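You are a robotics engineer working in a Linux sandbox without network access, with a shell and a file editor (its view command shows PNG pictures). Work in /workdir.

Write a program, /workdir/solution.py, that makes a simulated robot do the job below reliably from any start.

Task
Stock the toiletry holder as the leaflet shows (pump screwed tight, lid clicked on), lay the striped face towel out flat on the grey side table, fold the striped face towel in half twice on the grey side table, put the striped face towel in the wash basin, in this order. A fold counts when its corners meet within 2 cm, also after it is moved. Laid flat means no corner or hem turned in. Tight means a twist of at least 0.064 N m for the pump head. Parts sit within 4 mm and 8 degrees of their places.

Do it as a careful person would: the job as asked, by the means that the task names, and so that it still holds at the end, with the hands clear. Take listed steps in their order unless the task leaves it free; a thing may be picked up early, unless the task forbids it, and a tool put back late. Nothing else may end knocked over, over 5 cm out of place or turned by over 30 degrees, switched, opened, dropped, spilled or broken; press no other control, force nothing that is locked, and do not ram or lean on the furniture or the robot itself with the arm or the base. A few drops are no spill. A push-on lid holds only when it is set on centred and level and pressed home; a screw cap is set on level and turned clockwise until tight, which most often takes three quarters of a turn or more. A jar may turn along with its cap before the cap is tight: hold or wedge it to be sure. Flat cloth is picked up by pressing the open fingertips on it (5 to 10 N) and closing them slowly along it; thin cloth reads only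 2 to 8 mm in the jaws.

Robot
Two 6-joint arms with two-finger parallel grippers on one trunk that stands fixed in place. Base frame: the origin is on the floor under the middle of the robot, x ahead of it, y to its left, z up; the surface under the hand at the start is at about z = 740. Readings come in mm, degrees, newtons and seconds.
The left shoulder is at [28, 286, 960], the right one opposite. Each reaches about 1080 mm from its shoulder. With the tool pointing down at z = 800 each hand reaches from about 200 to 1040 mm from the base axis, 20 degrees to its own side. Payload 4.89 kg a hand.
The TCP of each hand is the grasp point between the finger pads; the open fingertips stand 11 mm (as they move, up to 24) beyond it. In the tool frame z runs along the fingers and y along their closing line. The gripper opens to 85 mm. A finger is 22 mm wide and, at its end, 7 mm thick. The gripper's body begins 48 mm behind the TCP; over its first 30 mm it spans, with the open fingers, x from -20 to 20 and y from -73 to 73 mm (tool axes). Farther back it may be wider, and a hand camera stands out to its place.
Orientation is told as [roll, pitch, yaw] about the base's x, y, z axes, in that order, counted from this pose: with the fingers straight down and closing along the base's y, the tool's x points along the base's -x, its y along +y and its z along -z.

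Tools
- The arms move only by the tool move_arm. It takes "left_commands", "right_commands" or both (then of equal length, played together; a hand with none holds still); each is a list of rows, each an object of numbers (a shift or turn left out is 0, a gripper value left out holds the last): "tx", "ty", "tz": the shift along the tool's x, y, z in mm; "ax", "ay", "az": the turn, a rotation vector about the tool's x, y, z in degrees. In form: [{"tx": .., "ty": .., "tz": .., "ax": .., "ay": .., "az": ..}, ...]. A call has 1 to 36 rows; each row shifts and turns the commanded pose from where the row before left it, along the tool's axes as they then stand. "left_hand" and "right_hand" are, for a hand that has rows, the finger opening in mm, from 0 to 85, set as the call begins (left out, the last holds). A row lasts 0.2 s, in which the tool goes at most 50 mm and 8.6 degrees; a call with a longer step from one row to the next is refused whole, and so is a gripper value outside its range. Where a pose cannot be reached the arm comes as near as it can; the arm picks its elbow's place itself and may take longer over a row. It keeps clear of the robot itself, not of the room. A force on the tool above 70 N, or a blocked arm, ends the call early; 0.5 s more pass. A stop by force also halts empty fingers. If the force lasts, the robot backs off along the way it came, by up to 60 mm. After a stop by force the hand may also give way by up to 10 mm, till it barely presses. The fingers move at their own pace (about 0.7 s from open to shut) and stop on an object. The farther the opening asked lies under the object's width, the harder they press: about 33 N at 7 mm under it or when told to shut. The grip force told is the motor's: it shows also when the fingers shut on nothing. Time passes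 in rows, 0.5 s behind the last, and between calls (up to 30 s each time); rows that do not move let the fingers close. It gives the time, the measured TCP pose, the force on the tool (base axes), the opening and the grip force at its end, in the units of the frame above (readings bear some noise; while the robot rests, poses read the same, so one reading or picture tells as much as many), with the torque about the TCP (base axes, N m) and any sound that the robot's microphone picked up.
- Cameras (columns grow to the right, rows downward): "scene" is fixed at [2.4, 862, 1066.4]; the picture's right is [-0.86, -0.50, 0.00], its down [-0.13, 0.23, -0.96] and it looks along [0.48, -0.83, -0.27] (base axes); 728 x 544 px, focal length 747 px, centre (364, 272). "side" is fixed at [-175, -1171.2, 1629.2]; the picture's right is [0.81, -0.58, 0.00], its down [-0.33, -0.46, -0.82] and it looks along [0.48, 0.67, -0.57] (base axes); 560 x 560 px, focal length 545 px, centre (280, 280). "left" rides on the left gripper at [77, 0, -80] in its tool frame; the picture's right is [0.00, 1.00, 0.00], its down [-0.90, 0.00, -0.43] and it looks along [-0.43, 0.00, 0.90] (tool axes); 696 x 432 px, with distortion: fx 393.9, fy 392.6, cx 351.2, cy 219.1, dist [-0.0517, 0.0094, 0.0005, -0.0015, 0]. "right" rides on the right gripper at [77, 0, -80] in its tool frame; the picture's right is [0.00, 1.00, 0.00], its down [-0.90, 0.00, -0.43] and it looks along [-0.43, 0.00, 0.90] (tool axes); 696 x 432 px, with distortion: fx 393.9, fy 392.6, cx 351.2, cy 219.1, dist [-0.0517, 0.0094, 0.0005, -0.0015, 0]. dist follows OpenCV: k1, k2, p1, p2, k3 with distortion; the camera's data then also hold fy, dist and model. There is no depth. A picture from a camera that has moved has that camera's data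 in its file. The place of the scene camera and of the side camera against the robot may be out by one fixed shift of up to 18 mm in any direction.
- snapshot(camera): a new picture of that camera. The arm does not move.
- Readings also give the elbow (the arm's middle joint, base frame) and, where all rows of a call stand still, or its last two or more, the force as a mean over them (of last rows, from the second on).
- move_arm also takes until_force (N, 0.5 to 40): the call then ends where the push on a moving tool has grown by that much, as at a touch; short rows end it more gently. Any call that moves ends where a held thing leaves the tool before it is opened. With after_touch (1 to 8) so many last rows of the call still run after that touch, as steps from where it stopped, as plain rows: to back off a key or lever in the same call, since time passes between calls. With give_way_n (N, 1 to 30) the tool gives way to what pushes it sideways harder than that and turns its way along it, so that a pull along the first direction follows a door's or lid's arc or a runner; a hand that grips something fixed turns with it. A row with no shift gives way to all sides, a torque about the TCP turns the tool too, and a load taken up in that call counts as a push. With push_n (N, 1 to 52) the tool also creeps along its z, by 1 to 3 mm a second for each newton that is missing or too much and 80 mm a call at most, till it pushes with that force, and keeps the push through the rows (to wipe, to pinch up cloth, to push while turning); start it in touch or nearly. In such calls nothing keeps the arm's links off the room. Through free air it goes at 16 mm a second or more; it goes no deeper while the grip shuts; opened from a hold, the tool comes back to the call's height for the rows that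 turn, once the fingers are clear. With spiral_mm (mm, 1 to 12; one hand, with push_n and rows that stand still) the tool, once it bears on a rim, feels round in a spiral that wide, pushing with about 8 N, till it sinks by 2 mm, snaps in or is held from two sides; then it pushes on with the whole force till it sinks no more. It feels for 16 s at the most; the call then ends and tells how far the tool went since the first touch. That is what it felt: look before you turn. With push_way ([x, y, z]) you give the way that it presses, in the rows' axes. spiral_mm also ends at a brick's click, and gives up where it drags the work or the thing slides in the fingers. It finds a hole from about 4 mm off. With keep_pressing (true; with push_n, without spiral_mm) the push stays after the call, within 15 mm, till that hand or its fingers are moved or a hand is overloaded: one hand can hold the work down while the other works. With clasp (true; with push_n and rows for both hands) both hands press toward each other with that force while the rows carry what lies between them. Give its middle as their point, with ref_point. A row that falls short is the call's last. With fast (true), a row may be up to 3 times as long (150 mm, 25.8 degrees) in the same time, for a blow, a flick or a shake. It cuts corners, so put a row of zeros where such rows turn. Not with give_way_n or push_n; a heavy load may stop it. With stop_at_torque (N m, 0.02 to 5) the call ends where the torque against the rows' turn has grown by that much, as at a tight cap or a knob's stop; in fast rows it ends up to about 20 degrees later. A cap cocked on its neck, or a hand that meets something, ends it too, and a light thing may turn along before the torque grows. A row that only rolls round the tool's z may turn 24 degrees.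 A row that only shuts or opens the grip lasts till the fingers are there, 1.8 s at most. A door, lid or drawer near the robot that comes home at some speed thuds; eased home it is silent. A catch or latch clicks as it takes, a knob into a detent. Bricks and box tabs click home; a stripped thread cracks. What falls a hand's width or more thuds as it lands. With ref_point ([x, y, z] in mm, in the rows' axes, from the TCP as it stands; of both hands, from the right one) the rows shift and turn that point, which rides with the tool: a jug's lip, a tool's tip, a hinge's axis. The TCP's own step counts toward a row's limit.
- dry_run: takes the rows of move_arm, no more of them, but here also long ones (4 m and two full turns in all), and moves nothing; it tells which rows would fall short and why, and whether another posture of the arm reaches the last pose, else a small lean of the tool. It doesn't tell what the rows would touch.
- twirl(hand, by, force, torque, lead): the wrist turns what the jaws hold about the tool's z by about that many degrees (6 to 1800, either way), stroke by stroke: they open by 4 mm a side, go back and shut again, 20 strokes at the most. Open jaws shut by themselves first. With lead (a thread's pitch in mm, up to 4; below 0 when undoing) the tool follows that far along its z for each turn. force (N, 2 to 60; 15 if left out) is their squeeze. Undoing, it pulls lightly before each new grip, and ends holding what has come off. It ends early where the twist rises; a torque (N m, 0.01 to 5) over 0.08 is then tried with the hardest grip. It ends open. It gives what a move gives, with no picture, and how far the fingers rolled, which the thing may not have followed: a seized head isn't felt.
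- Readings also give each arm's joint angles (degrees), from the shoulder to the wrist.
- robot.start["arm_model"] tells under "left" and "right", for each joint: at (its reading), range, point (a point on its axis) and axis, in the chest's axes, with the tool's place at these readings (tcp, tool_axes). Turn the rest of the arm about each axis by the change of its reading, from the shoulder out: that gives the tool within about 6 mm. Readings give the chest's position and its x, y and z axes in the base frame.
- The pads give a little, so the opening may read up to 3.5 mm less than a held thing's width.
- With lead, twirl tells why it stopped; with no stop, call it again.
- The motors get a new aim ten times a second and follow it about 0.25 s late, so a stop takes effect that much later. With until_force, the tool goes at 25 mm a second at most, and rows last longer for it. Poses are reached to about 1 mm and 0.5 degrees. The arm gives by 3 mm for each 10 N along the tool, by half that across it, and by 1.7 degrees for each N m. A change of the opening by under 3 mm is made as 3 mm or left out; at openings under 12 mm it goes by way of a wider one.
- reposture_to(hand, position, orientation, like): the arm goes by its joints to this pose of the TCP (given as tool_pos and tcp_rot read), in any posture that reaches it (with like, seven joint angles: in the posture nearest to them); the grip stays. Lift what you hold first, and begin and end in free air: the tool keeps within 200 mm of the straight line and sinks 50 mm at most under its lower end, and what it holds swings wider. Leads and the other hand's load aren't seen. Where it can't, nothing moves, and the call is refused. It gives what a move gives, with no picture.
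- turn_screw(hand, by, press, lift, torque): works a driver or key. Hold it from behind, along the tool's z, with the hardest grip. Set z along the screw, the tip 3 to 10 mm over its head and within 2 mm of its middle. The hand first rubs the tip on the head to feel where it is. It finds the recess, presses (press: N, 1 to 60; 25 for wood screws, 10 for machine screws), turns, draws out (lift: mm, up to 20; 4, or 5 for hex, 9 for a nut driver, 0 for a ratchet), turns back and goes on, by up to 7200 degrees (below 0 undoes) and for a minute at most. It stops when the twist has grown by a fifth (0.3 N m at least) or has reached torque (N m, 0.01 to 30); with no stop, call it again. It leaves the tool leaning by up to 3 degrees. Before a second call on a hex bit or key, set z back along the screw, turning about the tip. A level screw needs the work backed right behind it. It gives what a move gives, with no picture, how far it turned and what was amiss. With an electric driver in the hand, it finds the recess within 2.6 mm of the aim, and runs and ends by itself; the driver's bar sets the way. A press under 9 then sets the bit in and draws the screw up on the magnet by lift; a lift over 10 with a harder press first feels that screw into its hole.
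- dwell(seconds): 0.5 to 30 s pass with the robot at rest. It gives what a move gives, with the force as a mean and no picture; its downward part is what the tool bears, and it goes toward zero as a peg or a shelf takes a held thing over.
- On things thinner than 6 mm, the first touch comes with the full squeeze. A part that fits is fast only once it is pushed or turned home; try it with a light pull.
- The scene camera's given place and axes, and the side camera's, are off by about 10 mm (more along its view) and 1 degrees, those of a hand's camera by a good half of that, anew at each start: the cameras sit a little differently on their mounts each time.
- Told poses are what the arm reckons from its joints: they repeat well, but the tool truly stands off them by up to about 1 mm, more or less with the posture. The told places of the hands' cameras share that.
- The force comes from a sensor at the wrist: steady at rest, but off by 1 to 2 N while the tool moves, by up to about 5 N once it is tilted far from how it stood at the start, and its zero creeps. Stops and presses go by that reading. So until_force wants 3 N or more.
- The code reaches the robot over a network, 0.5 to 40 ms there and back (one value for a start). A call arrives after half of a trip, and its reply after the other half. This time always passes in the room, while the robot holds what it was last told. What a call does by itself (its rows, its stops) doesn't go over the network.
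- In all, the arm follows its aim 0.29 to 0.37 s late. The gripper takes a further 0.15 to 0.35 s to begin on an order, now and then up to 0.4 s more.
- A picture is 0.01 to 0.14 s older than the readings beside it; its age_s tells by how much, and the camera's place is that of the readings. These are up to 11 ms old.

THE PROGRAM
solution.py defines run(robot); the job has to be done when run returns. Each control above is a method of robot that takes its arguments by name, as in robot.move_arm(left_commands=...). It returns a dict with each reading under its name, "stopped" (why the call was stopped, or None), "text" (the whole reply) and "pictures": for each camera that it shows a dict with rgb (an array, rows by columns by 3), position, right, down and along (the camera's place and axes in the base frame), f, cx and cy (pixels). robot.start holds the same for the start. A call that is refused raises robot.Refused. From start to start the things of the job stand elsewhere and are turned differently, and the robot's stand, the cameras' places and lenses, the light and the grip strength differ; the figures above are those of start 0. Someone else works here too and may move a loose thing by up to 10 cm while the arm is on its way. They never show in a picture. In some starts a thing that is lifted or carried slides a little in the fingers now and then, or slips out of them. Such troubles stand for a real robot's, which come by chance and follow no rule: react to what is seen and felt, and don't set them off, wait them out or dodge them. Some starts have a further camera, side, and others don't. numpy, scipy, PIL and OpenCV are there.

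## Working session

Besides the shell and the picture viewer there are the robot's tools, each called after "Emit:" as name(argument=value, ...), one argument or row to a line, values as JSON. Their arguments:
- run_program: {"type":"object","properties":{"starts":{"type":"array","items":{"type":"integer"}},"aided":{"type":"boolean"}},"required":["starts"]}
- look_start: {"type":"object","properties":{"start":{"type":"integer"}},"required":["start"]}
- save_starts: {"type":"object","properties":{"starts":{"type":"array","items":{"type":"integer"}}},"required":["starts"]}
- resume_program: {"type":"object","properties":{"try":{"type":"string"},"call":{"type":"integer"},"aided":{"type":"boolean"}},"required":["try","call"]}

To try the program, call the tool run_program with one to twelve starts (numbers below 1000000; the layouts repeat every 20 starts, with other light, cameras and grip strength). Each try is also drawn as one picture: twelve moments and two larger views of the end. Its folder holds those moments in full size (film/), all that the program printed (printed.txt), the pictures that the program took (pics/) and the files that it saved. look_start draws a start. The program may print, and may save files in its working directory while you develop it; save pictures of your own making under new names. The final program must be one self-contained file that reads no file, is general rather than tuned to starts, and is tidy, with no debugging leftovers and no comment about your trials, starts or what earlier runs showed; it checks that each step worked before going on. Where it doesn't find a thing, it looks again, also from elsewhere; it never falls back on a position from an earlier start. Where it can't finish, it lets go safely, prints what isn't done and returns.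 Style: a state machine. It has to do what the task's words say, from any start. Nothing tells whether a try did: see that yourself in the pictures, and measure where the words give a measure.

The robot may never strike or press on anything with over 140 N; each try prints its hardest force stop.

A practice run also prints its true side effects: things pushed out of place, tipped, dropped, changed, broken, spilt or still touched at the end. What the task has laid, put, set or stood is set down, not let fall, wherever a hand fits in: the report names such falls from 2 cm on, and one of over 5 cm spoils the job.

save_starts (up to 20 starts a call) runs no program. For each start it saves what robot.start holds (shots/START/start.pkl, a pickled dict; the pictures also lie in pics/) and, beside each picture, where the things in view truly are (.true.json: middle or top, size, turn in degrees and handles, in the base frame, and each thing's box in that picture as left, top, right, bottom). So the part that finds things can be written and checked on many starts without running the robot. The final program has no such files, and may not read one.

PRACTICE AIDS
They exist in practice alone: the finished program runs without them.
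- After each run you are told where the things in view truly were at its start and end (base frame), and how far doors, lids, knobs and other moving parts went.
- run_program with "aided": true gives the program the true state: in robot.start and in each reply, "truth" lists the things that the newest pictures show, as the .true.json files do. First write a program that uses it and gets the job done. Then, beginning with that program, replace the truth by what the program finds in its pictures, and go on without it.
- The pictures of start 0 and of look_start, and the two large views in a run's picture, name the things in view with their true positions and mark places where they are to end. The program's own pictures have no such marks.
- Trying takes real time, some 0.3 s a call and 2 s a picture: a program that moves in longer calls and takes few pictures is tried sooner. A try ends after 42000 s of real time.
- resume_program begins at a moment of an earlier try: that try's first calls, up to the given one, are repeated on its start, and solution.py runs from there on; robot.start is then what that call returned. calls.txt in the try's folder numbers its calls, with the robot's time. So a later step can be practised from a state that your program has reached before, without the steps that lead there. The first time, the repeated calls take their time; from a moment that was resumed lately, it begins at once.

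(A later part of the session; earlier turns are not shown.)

```bash
cd /workdir && sed -n 260,500p prog/70_towel.py; cat prog/80_run.py; cat dev_tail.py x.py xv.py build.sh
```

```text
                return choice, pinches
        return {}, {}

    def spread(self):
        """Looks whether the towel lies flat; if not, takes it up by its corners."""
        self.towel = towel = self.see_towel(self.spot)
        self.towel_steps = int(towel.whole and towel.unevenness() < 10 + np.clip(self.lays - 3, 0, 3))
        if self.towel_steps:
            return 'fold_long'
        if self.lays >= MOST_LAYS:
            return 'stuck'
        tips, pinches = self.choose_tips(towel)
        if not tips or self.in_basin(towel.middle):
            return 'fetch'
        self.bunched = [hand for hand, (pinch, _) in pinches.items() if pinch is ATHWART_PINCH]
        tools = {hand: tool for hand, (_, tool) in pinches.items()}
        note('  chosen', {hand: (*tip.place[:2].round().tolist(), round(heading(tools[hand][:3, 1]) - 90)) for hand, tip in tips.items()}, self.bunched)
        self.pinch(tools, {hand: tip.place for hand, tip in tips.items()}, CORNER_PINCH)
        self.tried = []
        self.lays += 1
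        return 'lay' if len(tools) == 2 else 'trail'

    def lay(self):
        """Lifts the towel by two corners, draws it taut and lays it down toward the robot."""
        hands = self.hands

        def pair_at(x, half, height):
            return {hand: tip_pose(self.spot + (x + 80 * (hand in self.bunched and x < 0), side * half, 0), height, 60 * side,
                                   lean=min(310 - height, 0) / 3.5 * X) for hand, side in SIDES.items()}

        def span():
            return place_of(hands.pose('left')) - place_of(hands.pose('right'))

        far, near, widest = TOWEL_WIDTH / 2, -TOWEL_WIDTH / 2, TOWEL_LENGTH / 2
        half = np.clip(norm(span()) / 2 - 12, 110, widest)
        starts, goals = {hand: raised(hands.pose(hand), 100) for hand in HANDS}, pair_at(far + 45, half, 285)
        middle = np.mean([place_of(pose) for pose in (*starts.values(), *goals.values())], 0)
        halfway = {hand: frame((start @ turn(turn_between(start, goals[hand]) / 2))[:3, :3],
                               middle + SIDES[hand] * half * unit(unit(span()) + Y)) for hand, start in starts.items()}
        if hands.follow({hand: [starts[hand], halfway[hand], goals[hand]] for hand in HANDS}, step=35):
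            return 'trail'
        for _ in range(3):
            slack = hands.force('right')[1] - hands.force('left')[1] < 2.5 and norm(span()) < 2 * widest
            if slack and len(hands.holders()) == 2:
                hands.follow({hand: [pose] for hand, pose in pair_at(far + 45, widest + 3, 285).items()}, step=3, until_force=3)
                note('  stretched', round(norm(span())), hands.force('left'), hands.force('right'))
        note('  taut', round(norm(span())), hands.force('left'), hands.force('right'), hands.width('left'), hands.width('right'))
        if len(hands.holders()) < 2:
            return 'trail'
        turning = max(near + 50, 400 - self.spot[0])
        way = [(far + 45, 285), (far + 15, 265), (far - 30, 210), (turning + 40, 210), (turning, 310), (far + 45, 300),
               (far + 45, 285), (far + 15, 270), (far - 30, 240)]
        if norm(span()) < 320:  # by a short hem it is too long for the room, and gets a pleat
            way = [(x, height + TOWEL_LENGTH - TOWEL_WIDTH) for x, height in way] + [(far - 110, 295), (far - 40, 225)]
        way = [pair_at(x, norm(span()) / 2 - 3, height) for x, height in way + [(near + 60, 50), (near + 25, 19), (near + 5, 7)]]
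        if hands.follow({hand: [poses[hand] for poses in way] for hand in HANDS}, step=30) and hands.pose()[2, 3] > 820:
            return 'trail'
        if P['stroke']:
            hands.send({hand: [STILL] for hand in HANDS}, 24)
            report(self, 'opened')
            out = 36 if P['stroke'] == 1 else 24
            hands.follow({hand: [raised(way[-1][hand], -0.5) @ shift(side * out * Y)] for hand, side in SIDES.items()}, step=9)
            if P['stroke'] == 2:
                hands.send({hand: [STILL] * 3 for hand in HANDS}, push_n=5)
        self.let_go(HANDS, 24)
        return 'spread'

    def trail(self):
        """Lets the towel hang from one hand, and draws it out on the table so that its corners show."""
        hands = self.hands
        for hand in hands.holders()[:1]:
            side, other = SIDES[hand], HANDS[hand == 'left']
            hands.grip(60, other)
            self.rise(other, 1050)
            self.fly(**{other: PARKED[other]})
            start, end = self.spot + (70, -side * 130, 0), self.spot + (-100, side * 195, 0)
            way = [(0, 460, 35), (0.1, 410, 30)] * int(hands.pose(hand)[2, 3] < 820) + [(0.9, 45, 0), (1, 7, 0)]
            way = [tip_pose(start + part * (end - start), height, 60 * side, lean=lean * unit(end - start))
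                   for part, height, lean in way]
            note('  trail', [round(hands.arms[hand].strain(pose), 1) for pose in way])
            self.rise(hand, 860)
            self.move(*(pose for pose in way if hands.arms[hand].strain(pose) < math.inf), hand=hand, step=35)
            self.let_go([hand], 24)
        return 'spread'

    def in_basin(self, points, margin=0.0):
        return bool(np.all(np.abs(carry(inverse(self.scene.poses['basin']), points)[..., :2]) < vec(160, 105) + margin))

    def fetch(self):
        """Takes the towel by its middle, from wherever no corner can be pinched, and brings it to its place."""
        self.lays += 1
        hand = 'left' if self.towel.middle[1] > self.spot[1] + 100 else 'right'
        tools = [pinch_pose(self.towel.core, X, yaw, MIDDLE_PINCH) for yaw in (90, -90, 45, -45, 0)]
        tool = max(tools, key=lambda tool: min(self.clearance(hand, raised(tool, 8), MIDDLE_PINCH.opening), 3.5))
        self.pinch({hand: tool}, {}, MIDDLE_PINCH)
        self.rise(hand, 1080)
        self.lay_packet(packet_way(self.spot + (-55, 60, 0), Y), hand)
        return 'make_room'

    def fold_over(self, ends, fold):
        """Carries each hand's point of the hem over to its mate.

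        `ends` gives for each hand: its point and the mate, the corners next to them, and the hand's yaw.
        """
        hands, pinch = self.hands, fold.pinch
        ways = {hand: unit(end - start) for hand, (start, end, *_) in ends.items()}
        tools = {hand: pinch_pose(start, ways[hand], yaw, pinch) for hand, (start, *_, yaw) in ends.items()}
        note('  clear', [round(self.clearance(hand, tool, pinch.opening)) for hand, tool in tools.items()])
        self.pinch(tools, {hand: end[2] for hand, end in ends.items()}, pinch, fold.level)
        starts = {hand: place_of(hands.pose(hand)) for hand in ends}
        goals = {hand: end - (fold.flop + 0.38 * pinch.opening) * ways[hand] for hand, (_, end, *_) in ends.items()}
        self.move_both({hand: arc(starts[hand], goals[hand], ends[hand][-1], fold)[:4] for hand in ends}, step=30)
        for hand, (_, end, _, mate, _) in ends.items():
            points = self.outline([self.towel_view(hand)], fold.level).points - mate
            ahead, aside = points @ ways[hand], points @ unit(end - mate - (end - mate) @ ways[hand] * ways[hand])
            hem = ahead[(np.abs(ahead) < 45) & (aside > 18) & (aside < 60)]
            note('  mate', hand, mate[:2], len(hem), len(hem) and (np.median(hem) * ways[hand])[:2])
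            if len(hem) > 20:
                goals[hand] = end + (np.median(hem) - (end - mate) @ ways[hand] - fold.flop) * ways[hand]
        self.move_both({hand: arc(starts[hand], goals[hand], ends[hand][-1], fold)[4:] for hand in ends}, step=15)
        self.let_go(ends, pinch.opening - 20)

    def fold_long(self):
        """Lays the far hem on the near one, a little to the left, as the second fold draws the inner layer back."""
        near_left, near_right, far_right, far_left = self.towel.corners()
        hem = unit(far_left + near_left - far_right - near_right)
        middle = (near_left + near_right) / 2 + 10 * hem
        half = norm(far_left - far_right) / 2 - 16
        ends = {}
        for hand, far, near in (('left', far_left, near_left), ('right', far_right, near_right)):
            side = SIDES[hand]
            start, end = far - 16 * side * hem, middle + side * half * unit(near_left - near_right)
            ends[hand] = start, end, far, near, heading(hem) - 90 + 90 * side
        self.fold_over(ends, LONG_FOLD)
        return 'fold_short'

    def fold_short(self):
        """Checks the first fold, and lays the right end on the left one."""
        towel = self.see_towel(self.spot - 68 * X, 350, FOLDED_TOP)
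        if not towel.measures(FOLDED_SIZE, 13):
            return 'make_room'
        self.towel_steps = 2
        near_left, near_right, far_right, far_left = towel.corners()
        start, end = near_right + 64 * unit(far_right - near_right), near_left + 66 * unit(far_left - near_left)
        yaw = heading(near_left - near_right) - 90
        poses = [pinch_pose(start, unit(end - start), yaw, SHORT_FOLD.pinch), *arc(start, end, yaw, SHORT_FOLD)]
        hand = min(HANDS, key=lambda hand: max(map(self.hands.arms[hand].strain, poses)) + (hand == 'left'))
        self.fold_over({hand: (start, end, near_right, near_left, yaw)}, SHORT_FOLD)
        return 'return_basin'

    def take_packet(self, towel):
        """Pinches the four corners of the folded towel, so that they stay together, and peels it off the table."""
        near_left, near_right, _, _ = towel.corners()
        pinch = STACK_PINCH._replace(inset=STACK_PINCH.inset + 3 * min(self.tries_at(near_left), 2))
        for angle in (42, 49, 56, 63):
            inward = carry(turn(angle * Z), unit(near_right - near_left))
            yaw = heading(inward) + 90
            tool = pinch_pose(near_left, inward, yaw, pinch)
            note('  clear', angle, round(self.clearance('right', tool, pinch.opening)))
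            if self.clearance('right', tool, pinch.opening) > 4:
                break
        self.pinch({'right': tool}, {'right': near_left}, pinch, PACKET_TOP)
        report(self, 'pinched')
        start = place_of(self.hands.pose('right'))
        way = [tip_pose(start + run * inward, height, yaw) for run, height in ((10, 63), (63, 165), (100, 240), (100, 300))]
        self.move(*way, hand='right', step=30)
        report(self, 'hanging')

    def lay_packet(self, way, hand='right'):
        self.move(*self.hands.arms[hand].sweep(self.hands.pose(hand), way[0], 4), hand=hand, step=30, rest=3)
        self.move(*way[1:], hand=hand, step=22)
        note('  let go', self.hands.width(hand), place_of(self.hands.pose(hand)), self.hands.force(hand))
        report(self, 'down')
        self.hands.grip(40, hand)
        self.move(raised(way[-1], 120), hand=hand, step=12)

    def stow(self):
        """Checks the second fold, and lays the folded towel lengthwise in the basin."""
        towel = self.see_towel(self.spot + (-68, 100, 0), 350, PACKET_TOP)
        if self.in_basin(towel.middle):
            return 'finish'
        if not towel.measures(PACKET_SIZE, 13):
            return 'make_room'
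        self.towel_steps = 3
        self.take_packet(towel)
        basin = self.scene.poses['basin']
        ways = [packet_way(carry(basin, (0, 0, 4)), carry(turn(angle * Z), basin[:3, 0])) for angle in (34, 214)]
        self.lay_packet(min(ways, key=lambda way: max(map(self.hands.arms['right'].strain, way))))
        return 'finish'

    def finish(self):
        """Checks that the towel lies in the basin, still folded."""
        views = []
        for distance, aside in ((380, -20), (430, -60), (430, 40)):
            centre = place_of(self.scene.poses['basin']) + aside * X
            views += map(self.without_leaflet, self.look_round(centre, distance, [(0, 20)], 'right'))
            self.towel = towel = self.outline(views, PACKET_TOP + 4)
            note('  final', towel.whole, np.round(towel.size()), towel.area, np.abs(carry(inverse(self.scene.poses['basin']), towel.points)[:, :2]).max(0))
            if towel.measures(PACKET_SIZE, 22) and self.in_basin(towel.points, 10) and not P['spoil']:
                self.towel_steps = 4
                return 'done'
        P['spoil'] = 0
        self.towel_steps = 0
        return 'fetch' if towel.area > 8000 else 'make_room'

    def put_down(self):
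        """Lowers whatever the hands hold until it rests, and lets it go."""
        hands, holders = self.hands, self.hands.holders()
        if holders:
            height = min(hands.pose(hand)[2, 3] for hand in holders) - TABLE_TOP - 35
            hands.follow({hand: [raised(hands.pose(hand), -max(height, 0))] for hand in holders}, step=5, until_force=4)
            self.let_go(holders, max(map(hands.width, holders)) + 22)

    def recover(self):
        """After a setback: frees the hands, and goes on with a state that begins with a look."""
        if hasattr(Stocking, self.failed):
            return self.put_back()
        self.put_down()
        return 'make_room' if self.failed in ('lay', 'trail', 'fetch', 'fold_long') else self.failed

    def restore_basin(self):
        if self.basin_home is not None:
            self.return_basin()

    def park(self):
        for hand in HANDS:
            self.rise(hand)
        self.fly(**PARKED)

    def undone(self):
        scene = self.scene
        return ([f'the {name} is not in its place' for name in SEATS if name not in scene.seated] +
                [f'the {name} is not fastened' for name in SEATS if SEATS[name].travel and name not in scene.fastened] +
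                [f'the towel is not {step}' for step in TOWEL_STEPS[self.towel_steps:]])


# ---------------------------------------------------------------------------------------------
# Running the states
# ---------------------------------------------------------------------------------------------

MOST_STATES = 300
MOST_SETBACKS = 12  # in one state, with one part


def run(robot):
    job, state, setbacks = Job(robot), 'map_table', collections.Counter()
    for _ in range(MOST_STATES):
        try:
            state = getattr(job, state)()
        except Exception as trouble:  # a setback, a refused call, or a picture that makes no sense
            print(f'{state}: {trouble}')
            if state != 'recover':
                job.failed = state
            state = 'recover'
            setbacks[job.failed, job.part] += 1
        if state in ('done', 'stuck') or max(setbacks.values(), default=0) > MOST_SETBACKS:
            break
    if state == 'done':
        print('The job is done.')
        return
    for step in (job.put_down, job.restore_basin, job.park):
            step()
    print('Not done: ' + '; '.join(job.undone()) + '.')

import json as _json, time as _time, pickle as _pickle, os as _os, traceback as _tb
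np.set_printoptions(suppress=True,precision=2,linewidth=200)
class Rec:
    def __init__(s, robot):
        s._r = robot; s.start = robot.start; s.Refused = robot.Refused; s.n = 0
        s.f = open('log.jsonl', 'w'); s._w('start', {}, robot.start, 0)
    def _w(s, name, k, r, dt):
        d = {a: b for a, b in r.items() if a not in ('pictures',)}
        d['cams'] = {c: {a: np.asarray(b).tolist() for a, b in p.items() if a != 'rgb'} for c, p in r.get('pictures', {}).items()}
        s.f.write(_json.dumps(dict(n=s.n, name=name, args=k, dt=dt, reply=d), default=lambda o: np.asarray(o).tolist()) + '\n'); s.f.flush()
    def __getattr__(s, name):
        def f(**k):
            t = _time.time(); s.n += 1
            r = getattr(s._r, name)(**k); s._w(name, k, r, _time.time() - t); return r
        return f
_log=open('notes.txt','w')
def note(*w):
    print(*w,file=_log,flush=True)
def _plain(o):
    if isinstance(o,Grasp): return ('Grasp',tuple(o))
    return o
def save_state(job,state,robot):
    d={k:_plain(v) for k,v in vars(job).items() if k not in('hands','scene','arm','towel')}
    _pickle.dump(dict(state=state,job=d,scene=vars(job.scene),readings={k:v for k,v in job.hands.readings.items() if k!='pictures'},mounts=job.hands.mounts,start={k:v for k,v in job._start.items() if k!='pictures'}),open(f'state_{robot.n:03d}_{state}.pkl','wb'))
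def load_state(cls,robot,path):
    d=_pickle.load(open(path,'rb'));now=robot.start;robot.start=d['start'];job=cls(robot)
    for k,v in d['job'].items(): setattr(job,k,Grasp(*v[1]) if isinstance(v,tuple) and v and isinstance(v[0],str) and v[0]=='Grasp' else v)
    vars(job.scene).update(d['scene']);job.hands.readings.update(d['readings']);job.hands.mounts=d['mounts'];job._start=d['start']
    return job,d['state']

_KEYS={(535, 169): 0, (660, 285): 1, (493, 363): 2, (611, 295): 3, (718, 284): 4, (497, 396): 5, (516, 468): 6, (681, 388): 7, (501, 251): 8, (586, 368): 9, (588, 474): 10, (525, 387): 11, (627, 376): 12, (495, 263): 13, (481, 350): 14, (569, 350): 15, (592, 470): 16, (578, 392): 17, (674, 280): 18, (646, 462): 19}
def layout(robot):
    p=robot.start['left_tool_pos'];return min(_KEYS.items(),key=lambda k:abs(k[0][0]-p[0])+abs(k[0][1]-p[1]))[1]
def corners_now(job):
    t=[t for t in job.hands.readings.get('truth') or [] if t['name']=='striped face towel']
    return (np.array(t[0]['own_corners']),t[0].get('lies_open')) if t else (None,None)
def report(job,label):
    c,o=corners_now(job)
    if c is None: return 0
    s=max(norm(a[:2]-b[:2]) for a in c for b in c);s3=max(norm(a-b) for a in c for b in c)
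    if s<70:
        m=c.mean(0);tip=carry(job.hands.pose('right'),(0,0,24.5))
        note('  >>',f'{label:10s}','w',job.hands.width('right'),'mid',m.round().astype(int),'-tip',(m-tip).round().astype(int),'|',' '.join(str((p-m).round().astype(int)) for p in c),'spread',round(s),round(s3))
    else: note('  >>',label,' '.join(f'({p[0]:.0f},{p[1]:.0f},{p[2]-740:.0f})' for p in c),'spread',round(s),o)
    return s
STATES='map_table survey take bring seat put_aside screw press map_towel make_room spread lay trail fetch fold_long fold_short return_basin stow finish recover'.split()
def _wrap(name):
    f=getattr(Job,name)
    def g(job):
        robot=job.hands.robot
        if not hasattr(job,'_start'): job._start={k:v for k,v in robot.start.items() if k!='pictures'}
        save_state(job,name,robot);note('==',name,job.part,robot.n,job.hands.readings['time'])
        try: nxt=f(job)
        except Setback as e: note('!!',e);raise
        except Exception: note('!!',_tb.format_exc());raise
        if name in('lay','trail','fetch','fold_long','fold_short','stow','finish'): report(job,name)
        if SKIP and nxt in('take','screw','press'): nxt='map_towel'
        return nxt
    setattr(Job,name,g)
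for _n in STATES: _wrap(_n)
_run=run
SKIP=False
def run(robot):
    k=layout(robot)
    P.update(stroke=1 if k in(0,6,13,18,11,15) else 2,spoil=k in(0,10))
    _run(Rec(robot))
#!/bin/bash
# build.sh [extra files] -> solution.py ; lib.py is always the plain concatenation of prog/
cd /workdir; cat prog/*.py > lib.py; cat prog/*.py "$@" > solution.py
```

```bash
cd /workdir && cat dv.py t10.py t24.py t26.py t29.py ed.py; ls runs | tail -15; du -sh runs; df -h /workdir | tail -1
```

```text
from lib import *
import lib,devlib,json,time
np.set_printoptions(suppress=True,precision=2,linewidth=200)
def rpy_pose(r,h):
    return frame(Rotation.from_euler('xyz',r[h+'_tcp_rot'],degrees=True).as_matrix()@np.diag([-1.,1,-1]),r[h+'_tool_pos'])
def views_of(run,cam='left'):
    D=[d for d in devlib.load(run) if d['cam']==cam]
    T={}
    for d in D:
        for k,t in d['truth'].items(): T.setdefault(k,t)
    return [View(d['pic'],rpy_pose(d['reading'],cam),d['reading'][cam+'_grip_width']) for d in D],T
def draw(view,placed,scale=2,box=None,colour=(0,0,255)):
    im=cv2.resize(view.rgb[:,:,::-1],None,fx=scale,fy=scale,interpolation=cv2.INTER_CUBIC)
    B=Bodies(placed)
    for s,p in placed:
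        pts=carry(p,s.outline(carry(inverse(p),view.eye))[0]);uv=view.project(pts)
        ok=(View.read(view.clear,uv)>0)&~B.hide(pts,view.eye)
        for u in (uv[ok]+.5)*scale-.5: cv2.circle(im,tuple(int(a) for a in (u*16).round()),12,colour,-1,cv2.LINE_AA,4)
    if box is not None:
        c=(view.project(np.array(box[0],float))*scale).astype(int);h=box[1]
        im=cv2.copyMakeBorder(im,3*h,3*h,3*h,3*h,0);c=np.clip(c,-h,None)+3*h;im=im[c[1]-h:c[1]+h,c[0]-h:c[0]+h]
        if im.shape[:2]!=(2*h,2*h): im=np.zeros((2*h,2*h,3),np.uint8)
    return im
def grid(ims,cols):
    ims=list(ims)
    while len(ims)%cols: ims.append(ims[0]*0)
    return np.vstack([np.hstack(ims[i:i+cols]) for i in range(0,len(ims),cols)])
NAMES=dict(holder='toiletry holder',bottle='body wash bottle',pump='pump head',dish='soap dish',soap='guest soap',beaker='sipping beaker',lid='spout lid',stand='pump stand')
import pickle,glob
def state(run,n):
    f=sorted(glob.glob(f'/workdir/runs/{run}/state_*.pkl'));f=[x for x in f if int(x.split('state_')[1][:3])<=n][-1]
    d=pickle.load(open(f,'rb'))
    g=d['job'].get('grasp')
    if g: d['job']['grasp']=Grasp(*g[1])
    return d
def view_at(run,n,cam='left'):
    """first snapshot at or after call n"""
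    D=[d for d in devlib.load(run) if d['cam']==cam and d['n']>=n][0];s=state(run,D['n'])
    v=View(D['pic'],rpy_pose(D['reading'],cam),D['reading'][cam+'_grip_width'],s['mounts'][cam]);v.truth=D['truth'];v.n=D['n']
    return v,s
from dv import *
import lib,types
lib.note=print
class R: pass
def job_at(run,n):
    s=state(run,n);r=R();r.start=s['start'];j=Job(r);vars(j.scene).update(s['scene']);j.spot=s['job']['spot'];j.hands.mounts=s['mounts'];return j
def views_at(j,run,n,k=2):
    D=[d for d in devlib.load(run) if d['n']>=n][:k]
    V=[View(d['pic'],rpy_pose(d['reading'],d['cam']),d['reading'][d['cam']+'_grip_width'],j.hands.mounts[d['cam']]) for d in D]
    face = [(0, y, z) for y in np.linspace(-222, 222, 9) for z in np.linspace(0, 310, 9)]
    for v in V: v.blank(carry(j.scene.poses['leaflet'], face))
    return V,D
if __name__=='__main__':
  for st,n in ((0,36),(3,36),(11,36),(16,36),(2,65),(5,65),(16,52),(14,52),(3,52),(0,52),(11,52)):
    run=f'017_start{st}';j=job_at(run,n+1);V,D=views_at(j,run,n)
    t=time.time();o=j.outline(V);tips,tools=j.choose_tips(o)
    print(st,n,o.whole,round(time.time()-t,2),{h:(tips[h].place[:2].round().tolist(),round(heading(tools[h][:3,1])-90),round(j.clearance(h,tools[h],40))) for h in tips})
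from dv import *
import sys
run=sys.argv[1];n=int(sys.argv[2])
s=state(run,n)
P_=s['scene']['poses']
for k,p in P_.items(): print(k,carry(p,SHAPES[k].middle).round(1),'tilt',round(angle_between(p[:3,2],Z)),'head z',round(heading(p[:3,2])),'head x',round(heading(p[:3,0])))
T={}
for l in open(f'runs/{run}/log.jsonl'):
    d=json.loads(l)
    if d['n']>n: break
    for t in d['reply'].get('truth') or []: T[t['name']]=t
for k,v in NAMES.items():
    if v in T: print(k,{a:b for a,b in T[v].items() if a not in('name','box','handles')})
D=[d for d in devlib.load(run) if d['cam']=='left' and d['n']<=n][-4:]
ims=[]
for d in D:
    v=View(d['pic'],rpy_pose(d['reading'],'left'),d['reading']['left_grip_width'],s['mounts']['left'])
    ims.append(draw(v,[(SHAPES[k],p) for k,p in P_.items() if k not in('leaflet','basin')],2,(carry(P_[sys.argv[3]],SHAPES[sys.argv[3]].middle),280)))
cv2.imwrite('v/a.png',grid(ims,2))
from dv import *
import re
def arm_of(L,h):
    r=L[0]['reply'];chest=frame(np.transpose(r['chest axes']),r['chest position'])
    return Arm(r['arm_model'][h],chest,rpy_pose(r,h))
for run,h,ns in (('027_start54','left',(48,93,94,96,119,120,121,122,167,168)),('015_start35','left',(77,78,79,80)),('027_start46','right',(786,787,788)),('027_start50','right',(331,332,333))):
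    L=[json.loads(l) for l in open(f'runs/{run}/log.jsonl')];arm=arm_of(L,h)
    for n in ns:
        r=L[n]['reply']
        if h+'_joint angles' not in r: continue
        a=np.delete(r[h+'_joint angles'],2);pose,pts,ax=arm.forward(a)
        T={}
        for d in L[:n+1]:
            for t in d['reply'].get('truth') or []: T[t['name']]=t
        m=re.search(r'leant[^\n]*',r['text'])
        near=[(k[:8],np.array(t['centre']).astype(int).tolist(),t['foot_top_z'][1]) for k,t in T.items() if 'centre' in t and 'foot_top_z' in t and min(norm(np.array(t['centre'][:2])-p[:2]) for p in pts[3:5])<130]
        print(run,n,r[h+'_tool_pos'],r[h+'_tcp_rot'],'j5',pts[3].round(),'j6',pts[4].round(),m and m.group(0),near)
from t10 import *
import re
lib.note=lambda *a:None
ims=[]
for run,ns in (('027_start41',(403,408,413,423)),('027_start50',None),('027_start46',None)):
    N=open(f'runs/{run}/notes.txt').read()
    if ns is None: ns=[int(m) for m in re.findall(r'not where it was\n== recover \w+ (\d+)',N)][:3]
    for n in ns:
        j=job_at(run,n);D=[d for d in devlib.load(run) if d['n']<=n][-1];h=D['cam']
        v=j.without_leaflet(View(D['pic'],rpy_pose(D['reading'],h),D['reading'][h+'_grip_width'],j.hands.mounts[h]))
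        o=j.outline([v]);im=v.rgb[:,:,::-1].copy()
        for u in v.project(o.points[::3]): cv2.circle(im,tuple(int(a) for a in u),1,(255,0,0),-1)
        for t in o.tips(): cv2.circle(im,tuple(int(a) for a in v.project(t.place)),5,(0,0,255),1)
        for m in j.tried[-2:]: cv2.circle(im,tuple(int(a) for a in v.project(m)),5,(0,255,0),2)
        ims.append(im)
cv2.imwrite('v/a.png',cv2.resize(grid(ims,3),None,fx=.7,fy=.7,interpolation=cv2.INTER_AREA))
def edit(p,*pairs):
    p='/workdir/'+p;s=open(p).read()
    for a,b in pairs:
        assert s.count(a)==1,(a,s.count(a))
        s=s.replace(a,b)
    open(p,'w').write(s)
026_start4
026_start5
026_start7
027_start40
027_start41
027_start43
027_start44
027_start46
027_start50
027_start51
027_start53
027_start54
027_start55
027_start58
027_start59
4.2G	runs
/dev/vda        252G  5.9G   76G   8% /
```

```bash
cd /workdir && for s in 40 41 44 46 50 51 55 58 59 43; do echo "--- $s"; grep -E ">> (pinched|hanging|down|stow|fold_short)|final" runs/027_start$s/notes.txt | cut -c1-190; done
```

```text
--- 40
  >> fold_short w 30.0 mid [374  24 754] -tip [-65  35 -83] | [ 2  2 -3] [-1 -2  3] [-1 -4  9] [-1  2 -8] spread 7 18
  >> pinched    w 10.4 mid [379  12 770] -tip [-6  4 22] | [ 4  4 -2] [-4 -1  6] [-4 -6 10] [  5   2 -13] spread 13 26
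  >> hanging    w 9.6 mid [ 443  -67 1057] -tip [-2  0 24] | [ 3  5 -2] [-3 -2  7] [-2 -7 10] [  3   5 -14] spread 13 27
  >> down       w 9.2 mid [ 525 -386  784] -tip [ 1  3 23] | [ 6 -6 -2] [-2  4  5] [-9  8 10] [  6  -6 -14] spread 21 31
  >> stow       w 40.3 mid [ 538 -372  757] -tip [  16   16 -122] | [ 4 -5 -3] [-2  3  3] [-4  8  8] [ 2 -6 -9] spread 15 23
  final True [154. 193.] 27379.5 [124.48  93.89]
  final True [154. 192.] 27202.0 [124.49  93.69]
  final True [154. 192.] 27343.0 [124.55  93.66]
  >> down (409,-247,3) (385,-75,3) (375,31,3) (409,-261,3) spread 294 0.38
  >> fold_short w 30.0 mid [374  34 753] -tip [-64  38 -85] | [2 6 4] [ 2  0 -2] [ 0  0 -9] [-4 -6  8] spread 12 18
  >> stow       w 85.1 mid [374  34 753] -tip [ -98  226 -212] | [2 6 4] [ 2  0 -2] [ 0  0 -9] [-4 -6  8] spread 12 18
  >> fold_short w 29.6 mid [366  24 752] -tip [-65  32 -86] | [-2 -3 -8] [-2 -2  9] [2 4 3] [ 2  2 -3] spread 8 17
  >> pinched    w 10.7 mid [377  13 770] -tip [-8  3 23] | [  0  -3 -15] [-5 -2 18] [0 3 8] [  5   2 -10] spread 11 33
  >> hanging    w 10.0 mid [ 445  -64 1058] -tip [-4 -1 24] | [ -3  -1 -16] [-2 -4 18] [1 2 8] [  3   4 -11] spread 9 34
  >> down       w 9.6 mid [ 526 -382  784] -tip [ 0  4 25] | [  0   2 -16] [-6  4 18] [0 0 8] [  4  -6 -10] spread 14 35
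  >> stow       w 39.6 mid [ 542 -366  754] -tip [  17   22 -124] | [-5  0 -7] [0 6 7] [ 4 -2  3] [ 1 -4 -2] spread 9 16
  final True [151. 191.] 27067.5 [109.19  87.95]
--- 41
  >> fold_short w 29.6 mid [328  48 752] -tip [-64  33 -86] | [ 2  1 -3] [-1  1  2] [ 1 -1  9] [-2  0 -9] spread 4 18
  >> pinched    w 10.4 mid [338  36 767] -tip [-4  5 18] | [ 2  2 -3] [0 0 0] [-6 -1 16] [  4   0 -14] spread 9 31
  >> hanging    w 9.3 mid [ 410  -35 1054] -tip [ 0  2 20] | [ 2  3 -3] [0 0 0] [-2 -4 17] [  0   2 -14] spread 9 32
  >> down       w 9.3 mid [ 566 -397  779] -tip [ 3  0 20] | [ 4 -5 -3] [ 0  2 -1] [-6  7 18] [  2  -3 -14] spread 15 34
  >> stow       w 40.3 mid [ 585 -378  755] -tip [  23   18 -122] | [ 0 -4 -2] [1 0 3] [0 4 7] [ 0 -2 -8] spread 8 16
  final True [155. 194.] 27477.0 [111.52  88.97]
  final True [155. 192.] 27179.5 [111.53  88.91]
  final True [155. 193.] 27243.5 [111.52  88.03]
  >> down (349,-141,3) (344,-69,4) (318,-43,3) (336,-160,3) spread 118 0.29
--- 44
  >> fold_short w 30.0 mid [474  66 752] -tip [-63  38 -85] | [ 2  7 -4] [ 0 -2  2] [ 0 -7  8] [-2  1 -8] spread 14 18
  >> pinched    w 10.3 mid [483  57 768] -tip [-8  1 19] | [3 5 0] [-3  0  6] [-1 -4  8] [  0  -1 -15] spread 10 23
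  >> hanging    w 9.5 mid [ 546  -22 1053] -tip [-5 -2 19] | [3 6 1] [-2 -2  6] [ 0 -6  8] [ -2   2 -14] spread 11 23
  >> down       w 9.1 mid [ 728 -368  781] -tip [-1  5 19] | [ 6 -6  1] [-2  2  6] [-8  4  8] [  2   0 -15] spread 18 26
  >> stow       w 40.3 mid [ 745 -352  759] -tip [  17   21 -121] | [10 -2 -2] [-1  0  3] [-8  4  8] [-1  0 -9] spread 19 21
  final True [144. 205.] 27923.5 [110.65  83.16]
--- 46
  >> fold_short w 29.5 mid [421 195 751] -tip [-65  35 -87] | [ 2  1 -3] [0 6 2] [-1 -1  9] [ 0 -5 -8] spread 11 17
  >> pinched    w 8.0 mid [432 186 762] -tip [-7  2 13] | [ 2  0 -3] [2 2 2] [-2  0 18] [ -2  -2 -16] spread 7 34
  >> hanging (495,111,305) (497,112,310) (495,106,326) (548,176,63) spread 88 0.11
  >> down (426,-374,31) (424,-372,36) (428,-371,52) (464,-250,11) spread 130 0.25
  >> stow (408,-392,7) (397,-392,12) (405,-397,18) (464,-249,8) spread 159 0.26
  final True [168. 219.] 28556.0 [110.49  89.35]
  final True [168. 219.] 28469.5 [110.49  89.38]
  final True [168. 219.] 28506.0 [110.49  89.35]
  >> down (444,86,4) (444,95,3) (431,139,3) (603,42,3) spread 197 0.22
  >> fold_short w 30.4 mid [427 220 752] -tip [-59  43 -86] | [-3 -5  9] [ 2  0 -9] [ 1  3 -3] [-1  3  2] spread 9 19
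  >> stow       w 84.8 mid [427 220 752] -tip [ -98  241 -213] | [-3 -5  9] [ 2  0 -9] [ 1  3 -3] [-1  3  2] spread 9 19
  >> fold_short w 30.4 mid [408 207 752] -tip [-61  37 -86] | [ 0  2 -4] [0 8 2] [-2 -2 12] [ 2 -7 -9] spread 15 22
  >> pinched    w 8.0 mid [415 199 762] -tip [-8  1 13] | [ 2  1 -1] [4 4 2] [-3 -4 17] [ -2  -2 -17] spread 11 34
  >> hanging (480,124,308) (482,126,311) (477,116,325) (465,258,93) spread 143 0.15
  >> down (426,-375,33) (422,-370,36) (430,-374,50) (445,-278,7) spread 99 0.24
  >> stow (402,-393,8) (396,-392,14) (407,-398,23) (446,-276,7) spread 128 0.27
  final True [169. 214.] 27465.0 [110.37  85.94]
  final True [170. 213.] 27448.5 [110.38  86.79]
  final True [170. 213.] 27337.0 [110.38  86.83]
  >> down (463,107,3) (448,132,3) (426,156,3) (630,33,3) spread 238 0.22
--- 50
  >> fold_short w 29.9 mid [416 212 753] -tip [-65  39 -85] | [ 2  1 -4] [2 8 1] [ 0 -1 11] [-4 -7 -8] spread 17 21
  >> pinched    w 8.8 mid [426 204 767] -tip [-9  1 19] | [ 2  1 -5] [4 4 0] [ 0  0 16] [ -5  -6 -11] spread 13 28
  >> hanging    w 7.9 mid [ 489  126 1054] -tip [-6 -2 20] | [ 1  2 -4] [4 4 0] [ 2 -3 15] [ -7  -4 -11] spread 14 28
  >> down       w 7.9 mid [ 468 -366  779] -tip [ 2 -6 19] | [ 0 -1 -4] [-4  5  0] [ 0  4 15] [  4  -9 -11] spread 17 29
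  >> stow       w 40.0 mid [ 452 -383  757] -tip [ -13  -22 -119] | [-1  0 -4] [-9  5  2] [ 2  0 10] [ 7 -6 -9] spread 19 22
  final True [144. 195.] 26331.5 [104.79  82.4 ]
  final True [144. 196.] 26365.0 [104.79  82.4 ]
  final True [144. 195.] 26152.5 [104.79  82.4 ]
  >> down (433,98,3) (436,115,3) (473,242,3) (429,88,3) spread 160 0.17
  >> fold_short w 29.7 mid [422 198 752] -tip [-65  37 -87] | [ 1 -4  8] [-4 -6 -7] [ 1  2 -4] [2 8 2] spread 14 17
  >> stow       w 85.1 mid [422 198 752] -tip [ -99  221 -213] | [ 1 -4  8] [-4 -6 -7] [ 1  2 -4] [2 8 2] spread 14 17
--- 51
  >> fold_short w 29.4 mid [329  96 752] -tip [-65  37 -87] | [ 2  2 -3] [0 5 3] [-1 -6  8] [ 0 -1 -8] spread 11 17
  >> pinched    w 9.0 mid [340  85 764] -tip [-5  2 16] | [ 1  2 -4] [2 3 2] [-3 -4 14] [  1  -1 -12] spread 9 27
  >> hanging    w 8.0 mid [ 403   10 1051] -tip [-3  0 16] | [ 1  2 -3] [2 3 2] [-1 -6 14] [ -1   0 -12] spread 9 27
  >> down       w 8.0 mid [ 488 -289  776] -tip [ 0  4 16] | [ 4 -3 -4] [ 2 -2  2] [-8  5 14] [  2   0 -12] spread 14 27
  >> stow       w 40.0 mid [ 504 -275  758] -tip [  17   18 -120] | [-3 -1 -3] [ 3 -2  4] [-5  5  8] [ 4 -1 -9] spread 11 20
  final True [153. 196.] 27280.5 [103.89  91.76]
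--- 55
  >> fold_short w 30.4 mid [368  83 752] -tip [-61  39 -87] | [-2  3 -2] [8 3 4] [-1 -5  4] [-6 -1 -7] spread 15 18
  >> pinched    w 8.4 mid [375  69 767] -tip [-1  7 18] | [2 3 2] [ 1  2 11] [-6 -5 -2] [  2  -1 -12] spread 11 23
  >> hanging    w 8.0 mid [ 435  -12 1054] -tip [ 2  4 19] | [3 2 2] [ 3  0 12] [-6 -4 -2] [  0   2 -12] spread 11 23
  >> down       w 8.0 mid [ 612 -375  778] -tip [ 4 -2 19] | [ 4 -5  3] [ 0 -1 12] [-6  8 -3] [  2  -3 -12] spread 16 24
  >> stow       w 39.9 mid [ 630 -361  753] -tip [  23   12 -125] | [4 0 0] [ 4 -7  6] [-4  8 -1] [-4 -1 -6] spread 17 19
  final True [152. 194.] 27704.0 [121.98  84.65]
--- 58
  >> fold_short w 30.0 mid [313 103 752] -tip [-65  35 -87] | [ 2  2 -4] [0 5 2] [2 0 9] [-4 -6 -7] spread 12 18
  >> pinched    w 8.8 mid [326  97 766] -tip [-7  2 17] | [ 2  2 -6] [1 2 0] [ 1  4 18] [ -4  -8 -12] spread 13 32
  >> hanging    w 8.0 mid [ 407   36 1052] -tip [-3 -1 18] | [ 1  3 -6] [0 2 0] [ 5  1 18] [ -6  -6 -12] spread 13 32
  >> down       w 8.0 mid [ 340 -478  778] -tip [ 1 -4 18] | [-2  1 -6] [-2  0  0] [-1  6 18] [  4  -8 -12] spread 15 33
  >> stow       w 40.0 mid [ 320 -495  755] -tip [ -18  -22 -123] | [-2  1 -3] [-4  0  3] [ 0 -2  9] [ 7  0 -8] spread 11 18
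  final True [146. 194.] 26356.0 [104.82 104.48]
--- 59
  >> fold_short w 29.5 mid [426 176 752] -tip [-66  34 -86] | [ 2  2 -3] [0 2 2] [0 0 9] [-2 -4 -8] spread 6 17
  >> pinched    w 8.3 mid [436 165 765] -tip [-6  3 16] | [ 3  2 -5] [1 2 0] [-5 -1 19] [  0  -3 -14] spread 9 33
  >> hanging    w 7.9 mid [ 500   88 1051] -tip [-3  1 17] | [ 2  3 -5] [1 2 1] [-2 -4 19] [ -2   0 -14] spread 8 33
  >> down       w 7.6 mid [ 607 -252  778] -tip [ 0  4 17] | [ 4 -4 -5] [ 2 -2  0] [-7  6 19] [  1   0 -14] spread 15 34
  >> stow       w 39.6 mid [ 624 -235  758] -tip [  17   21 -120] | [-3 -3 -4] [2 0 2] [ 0  4 10] [ 1 -1 -8] spread 8 19
  final True [152. 190.] 26696.0 [109.8  82.4]
--- 43
```

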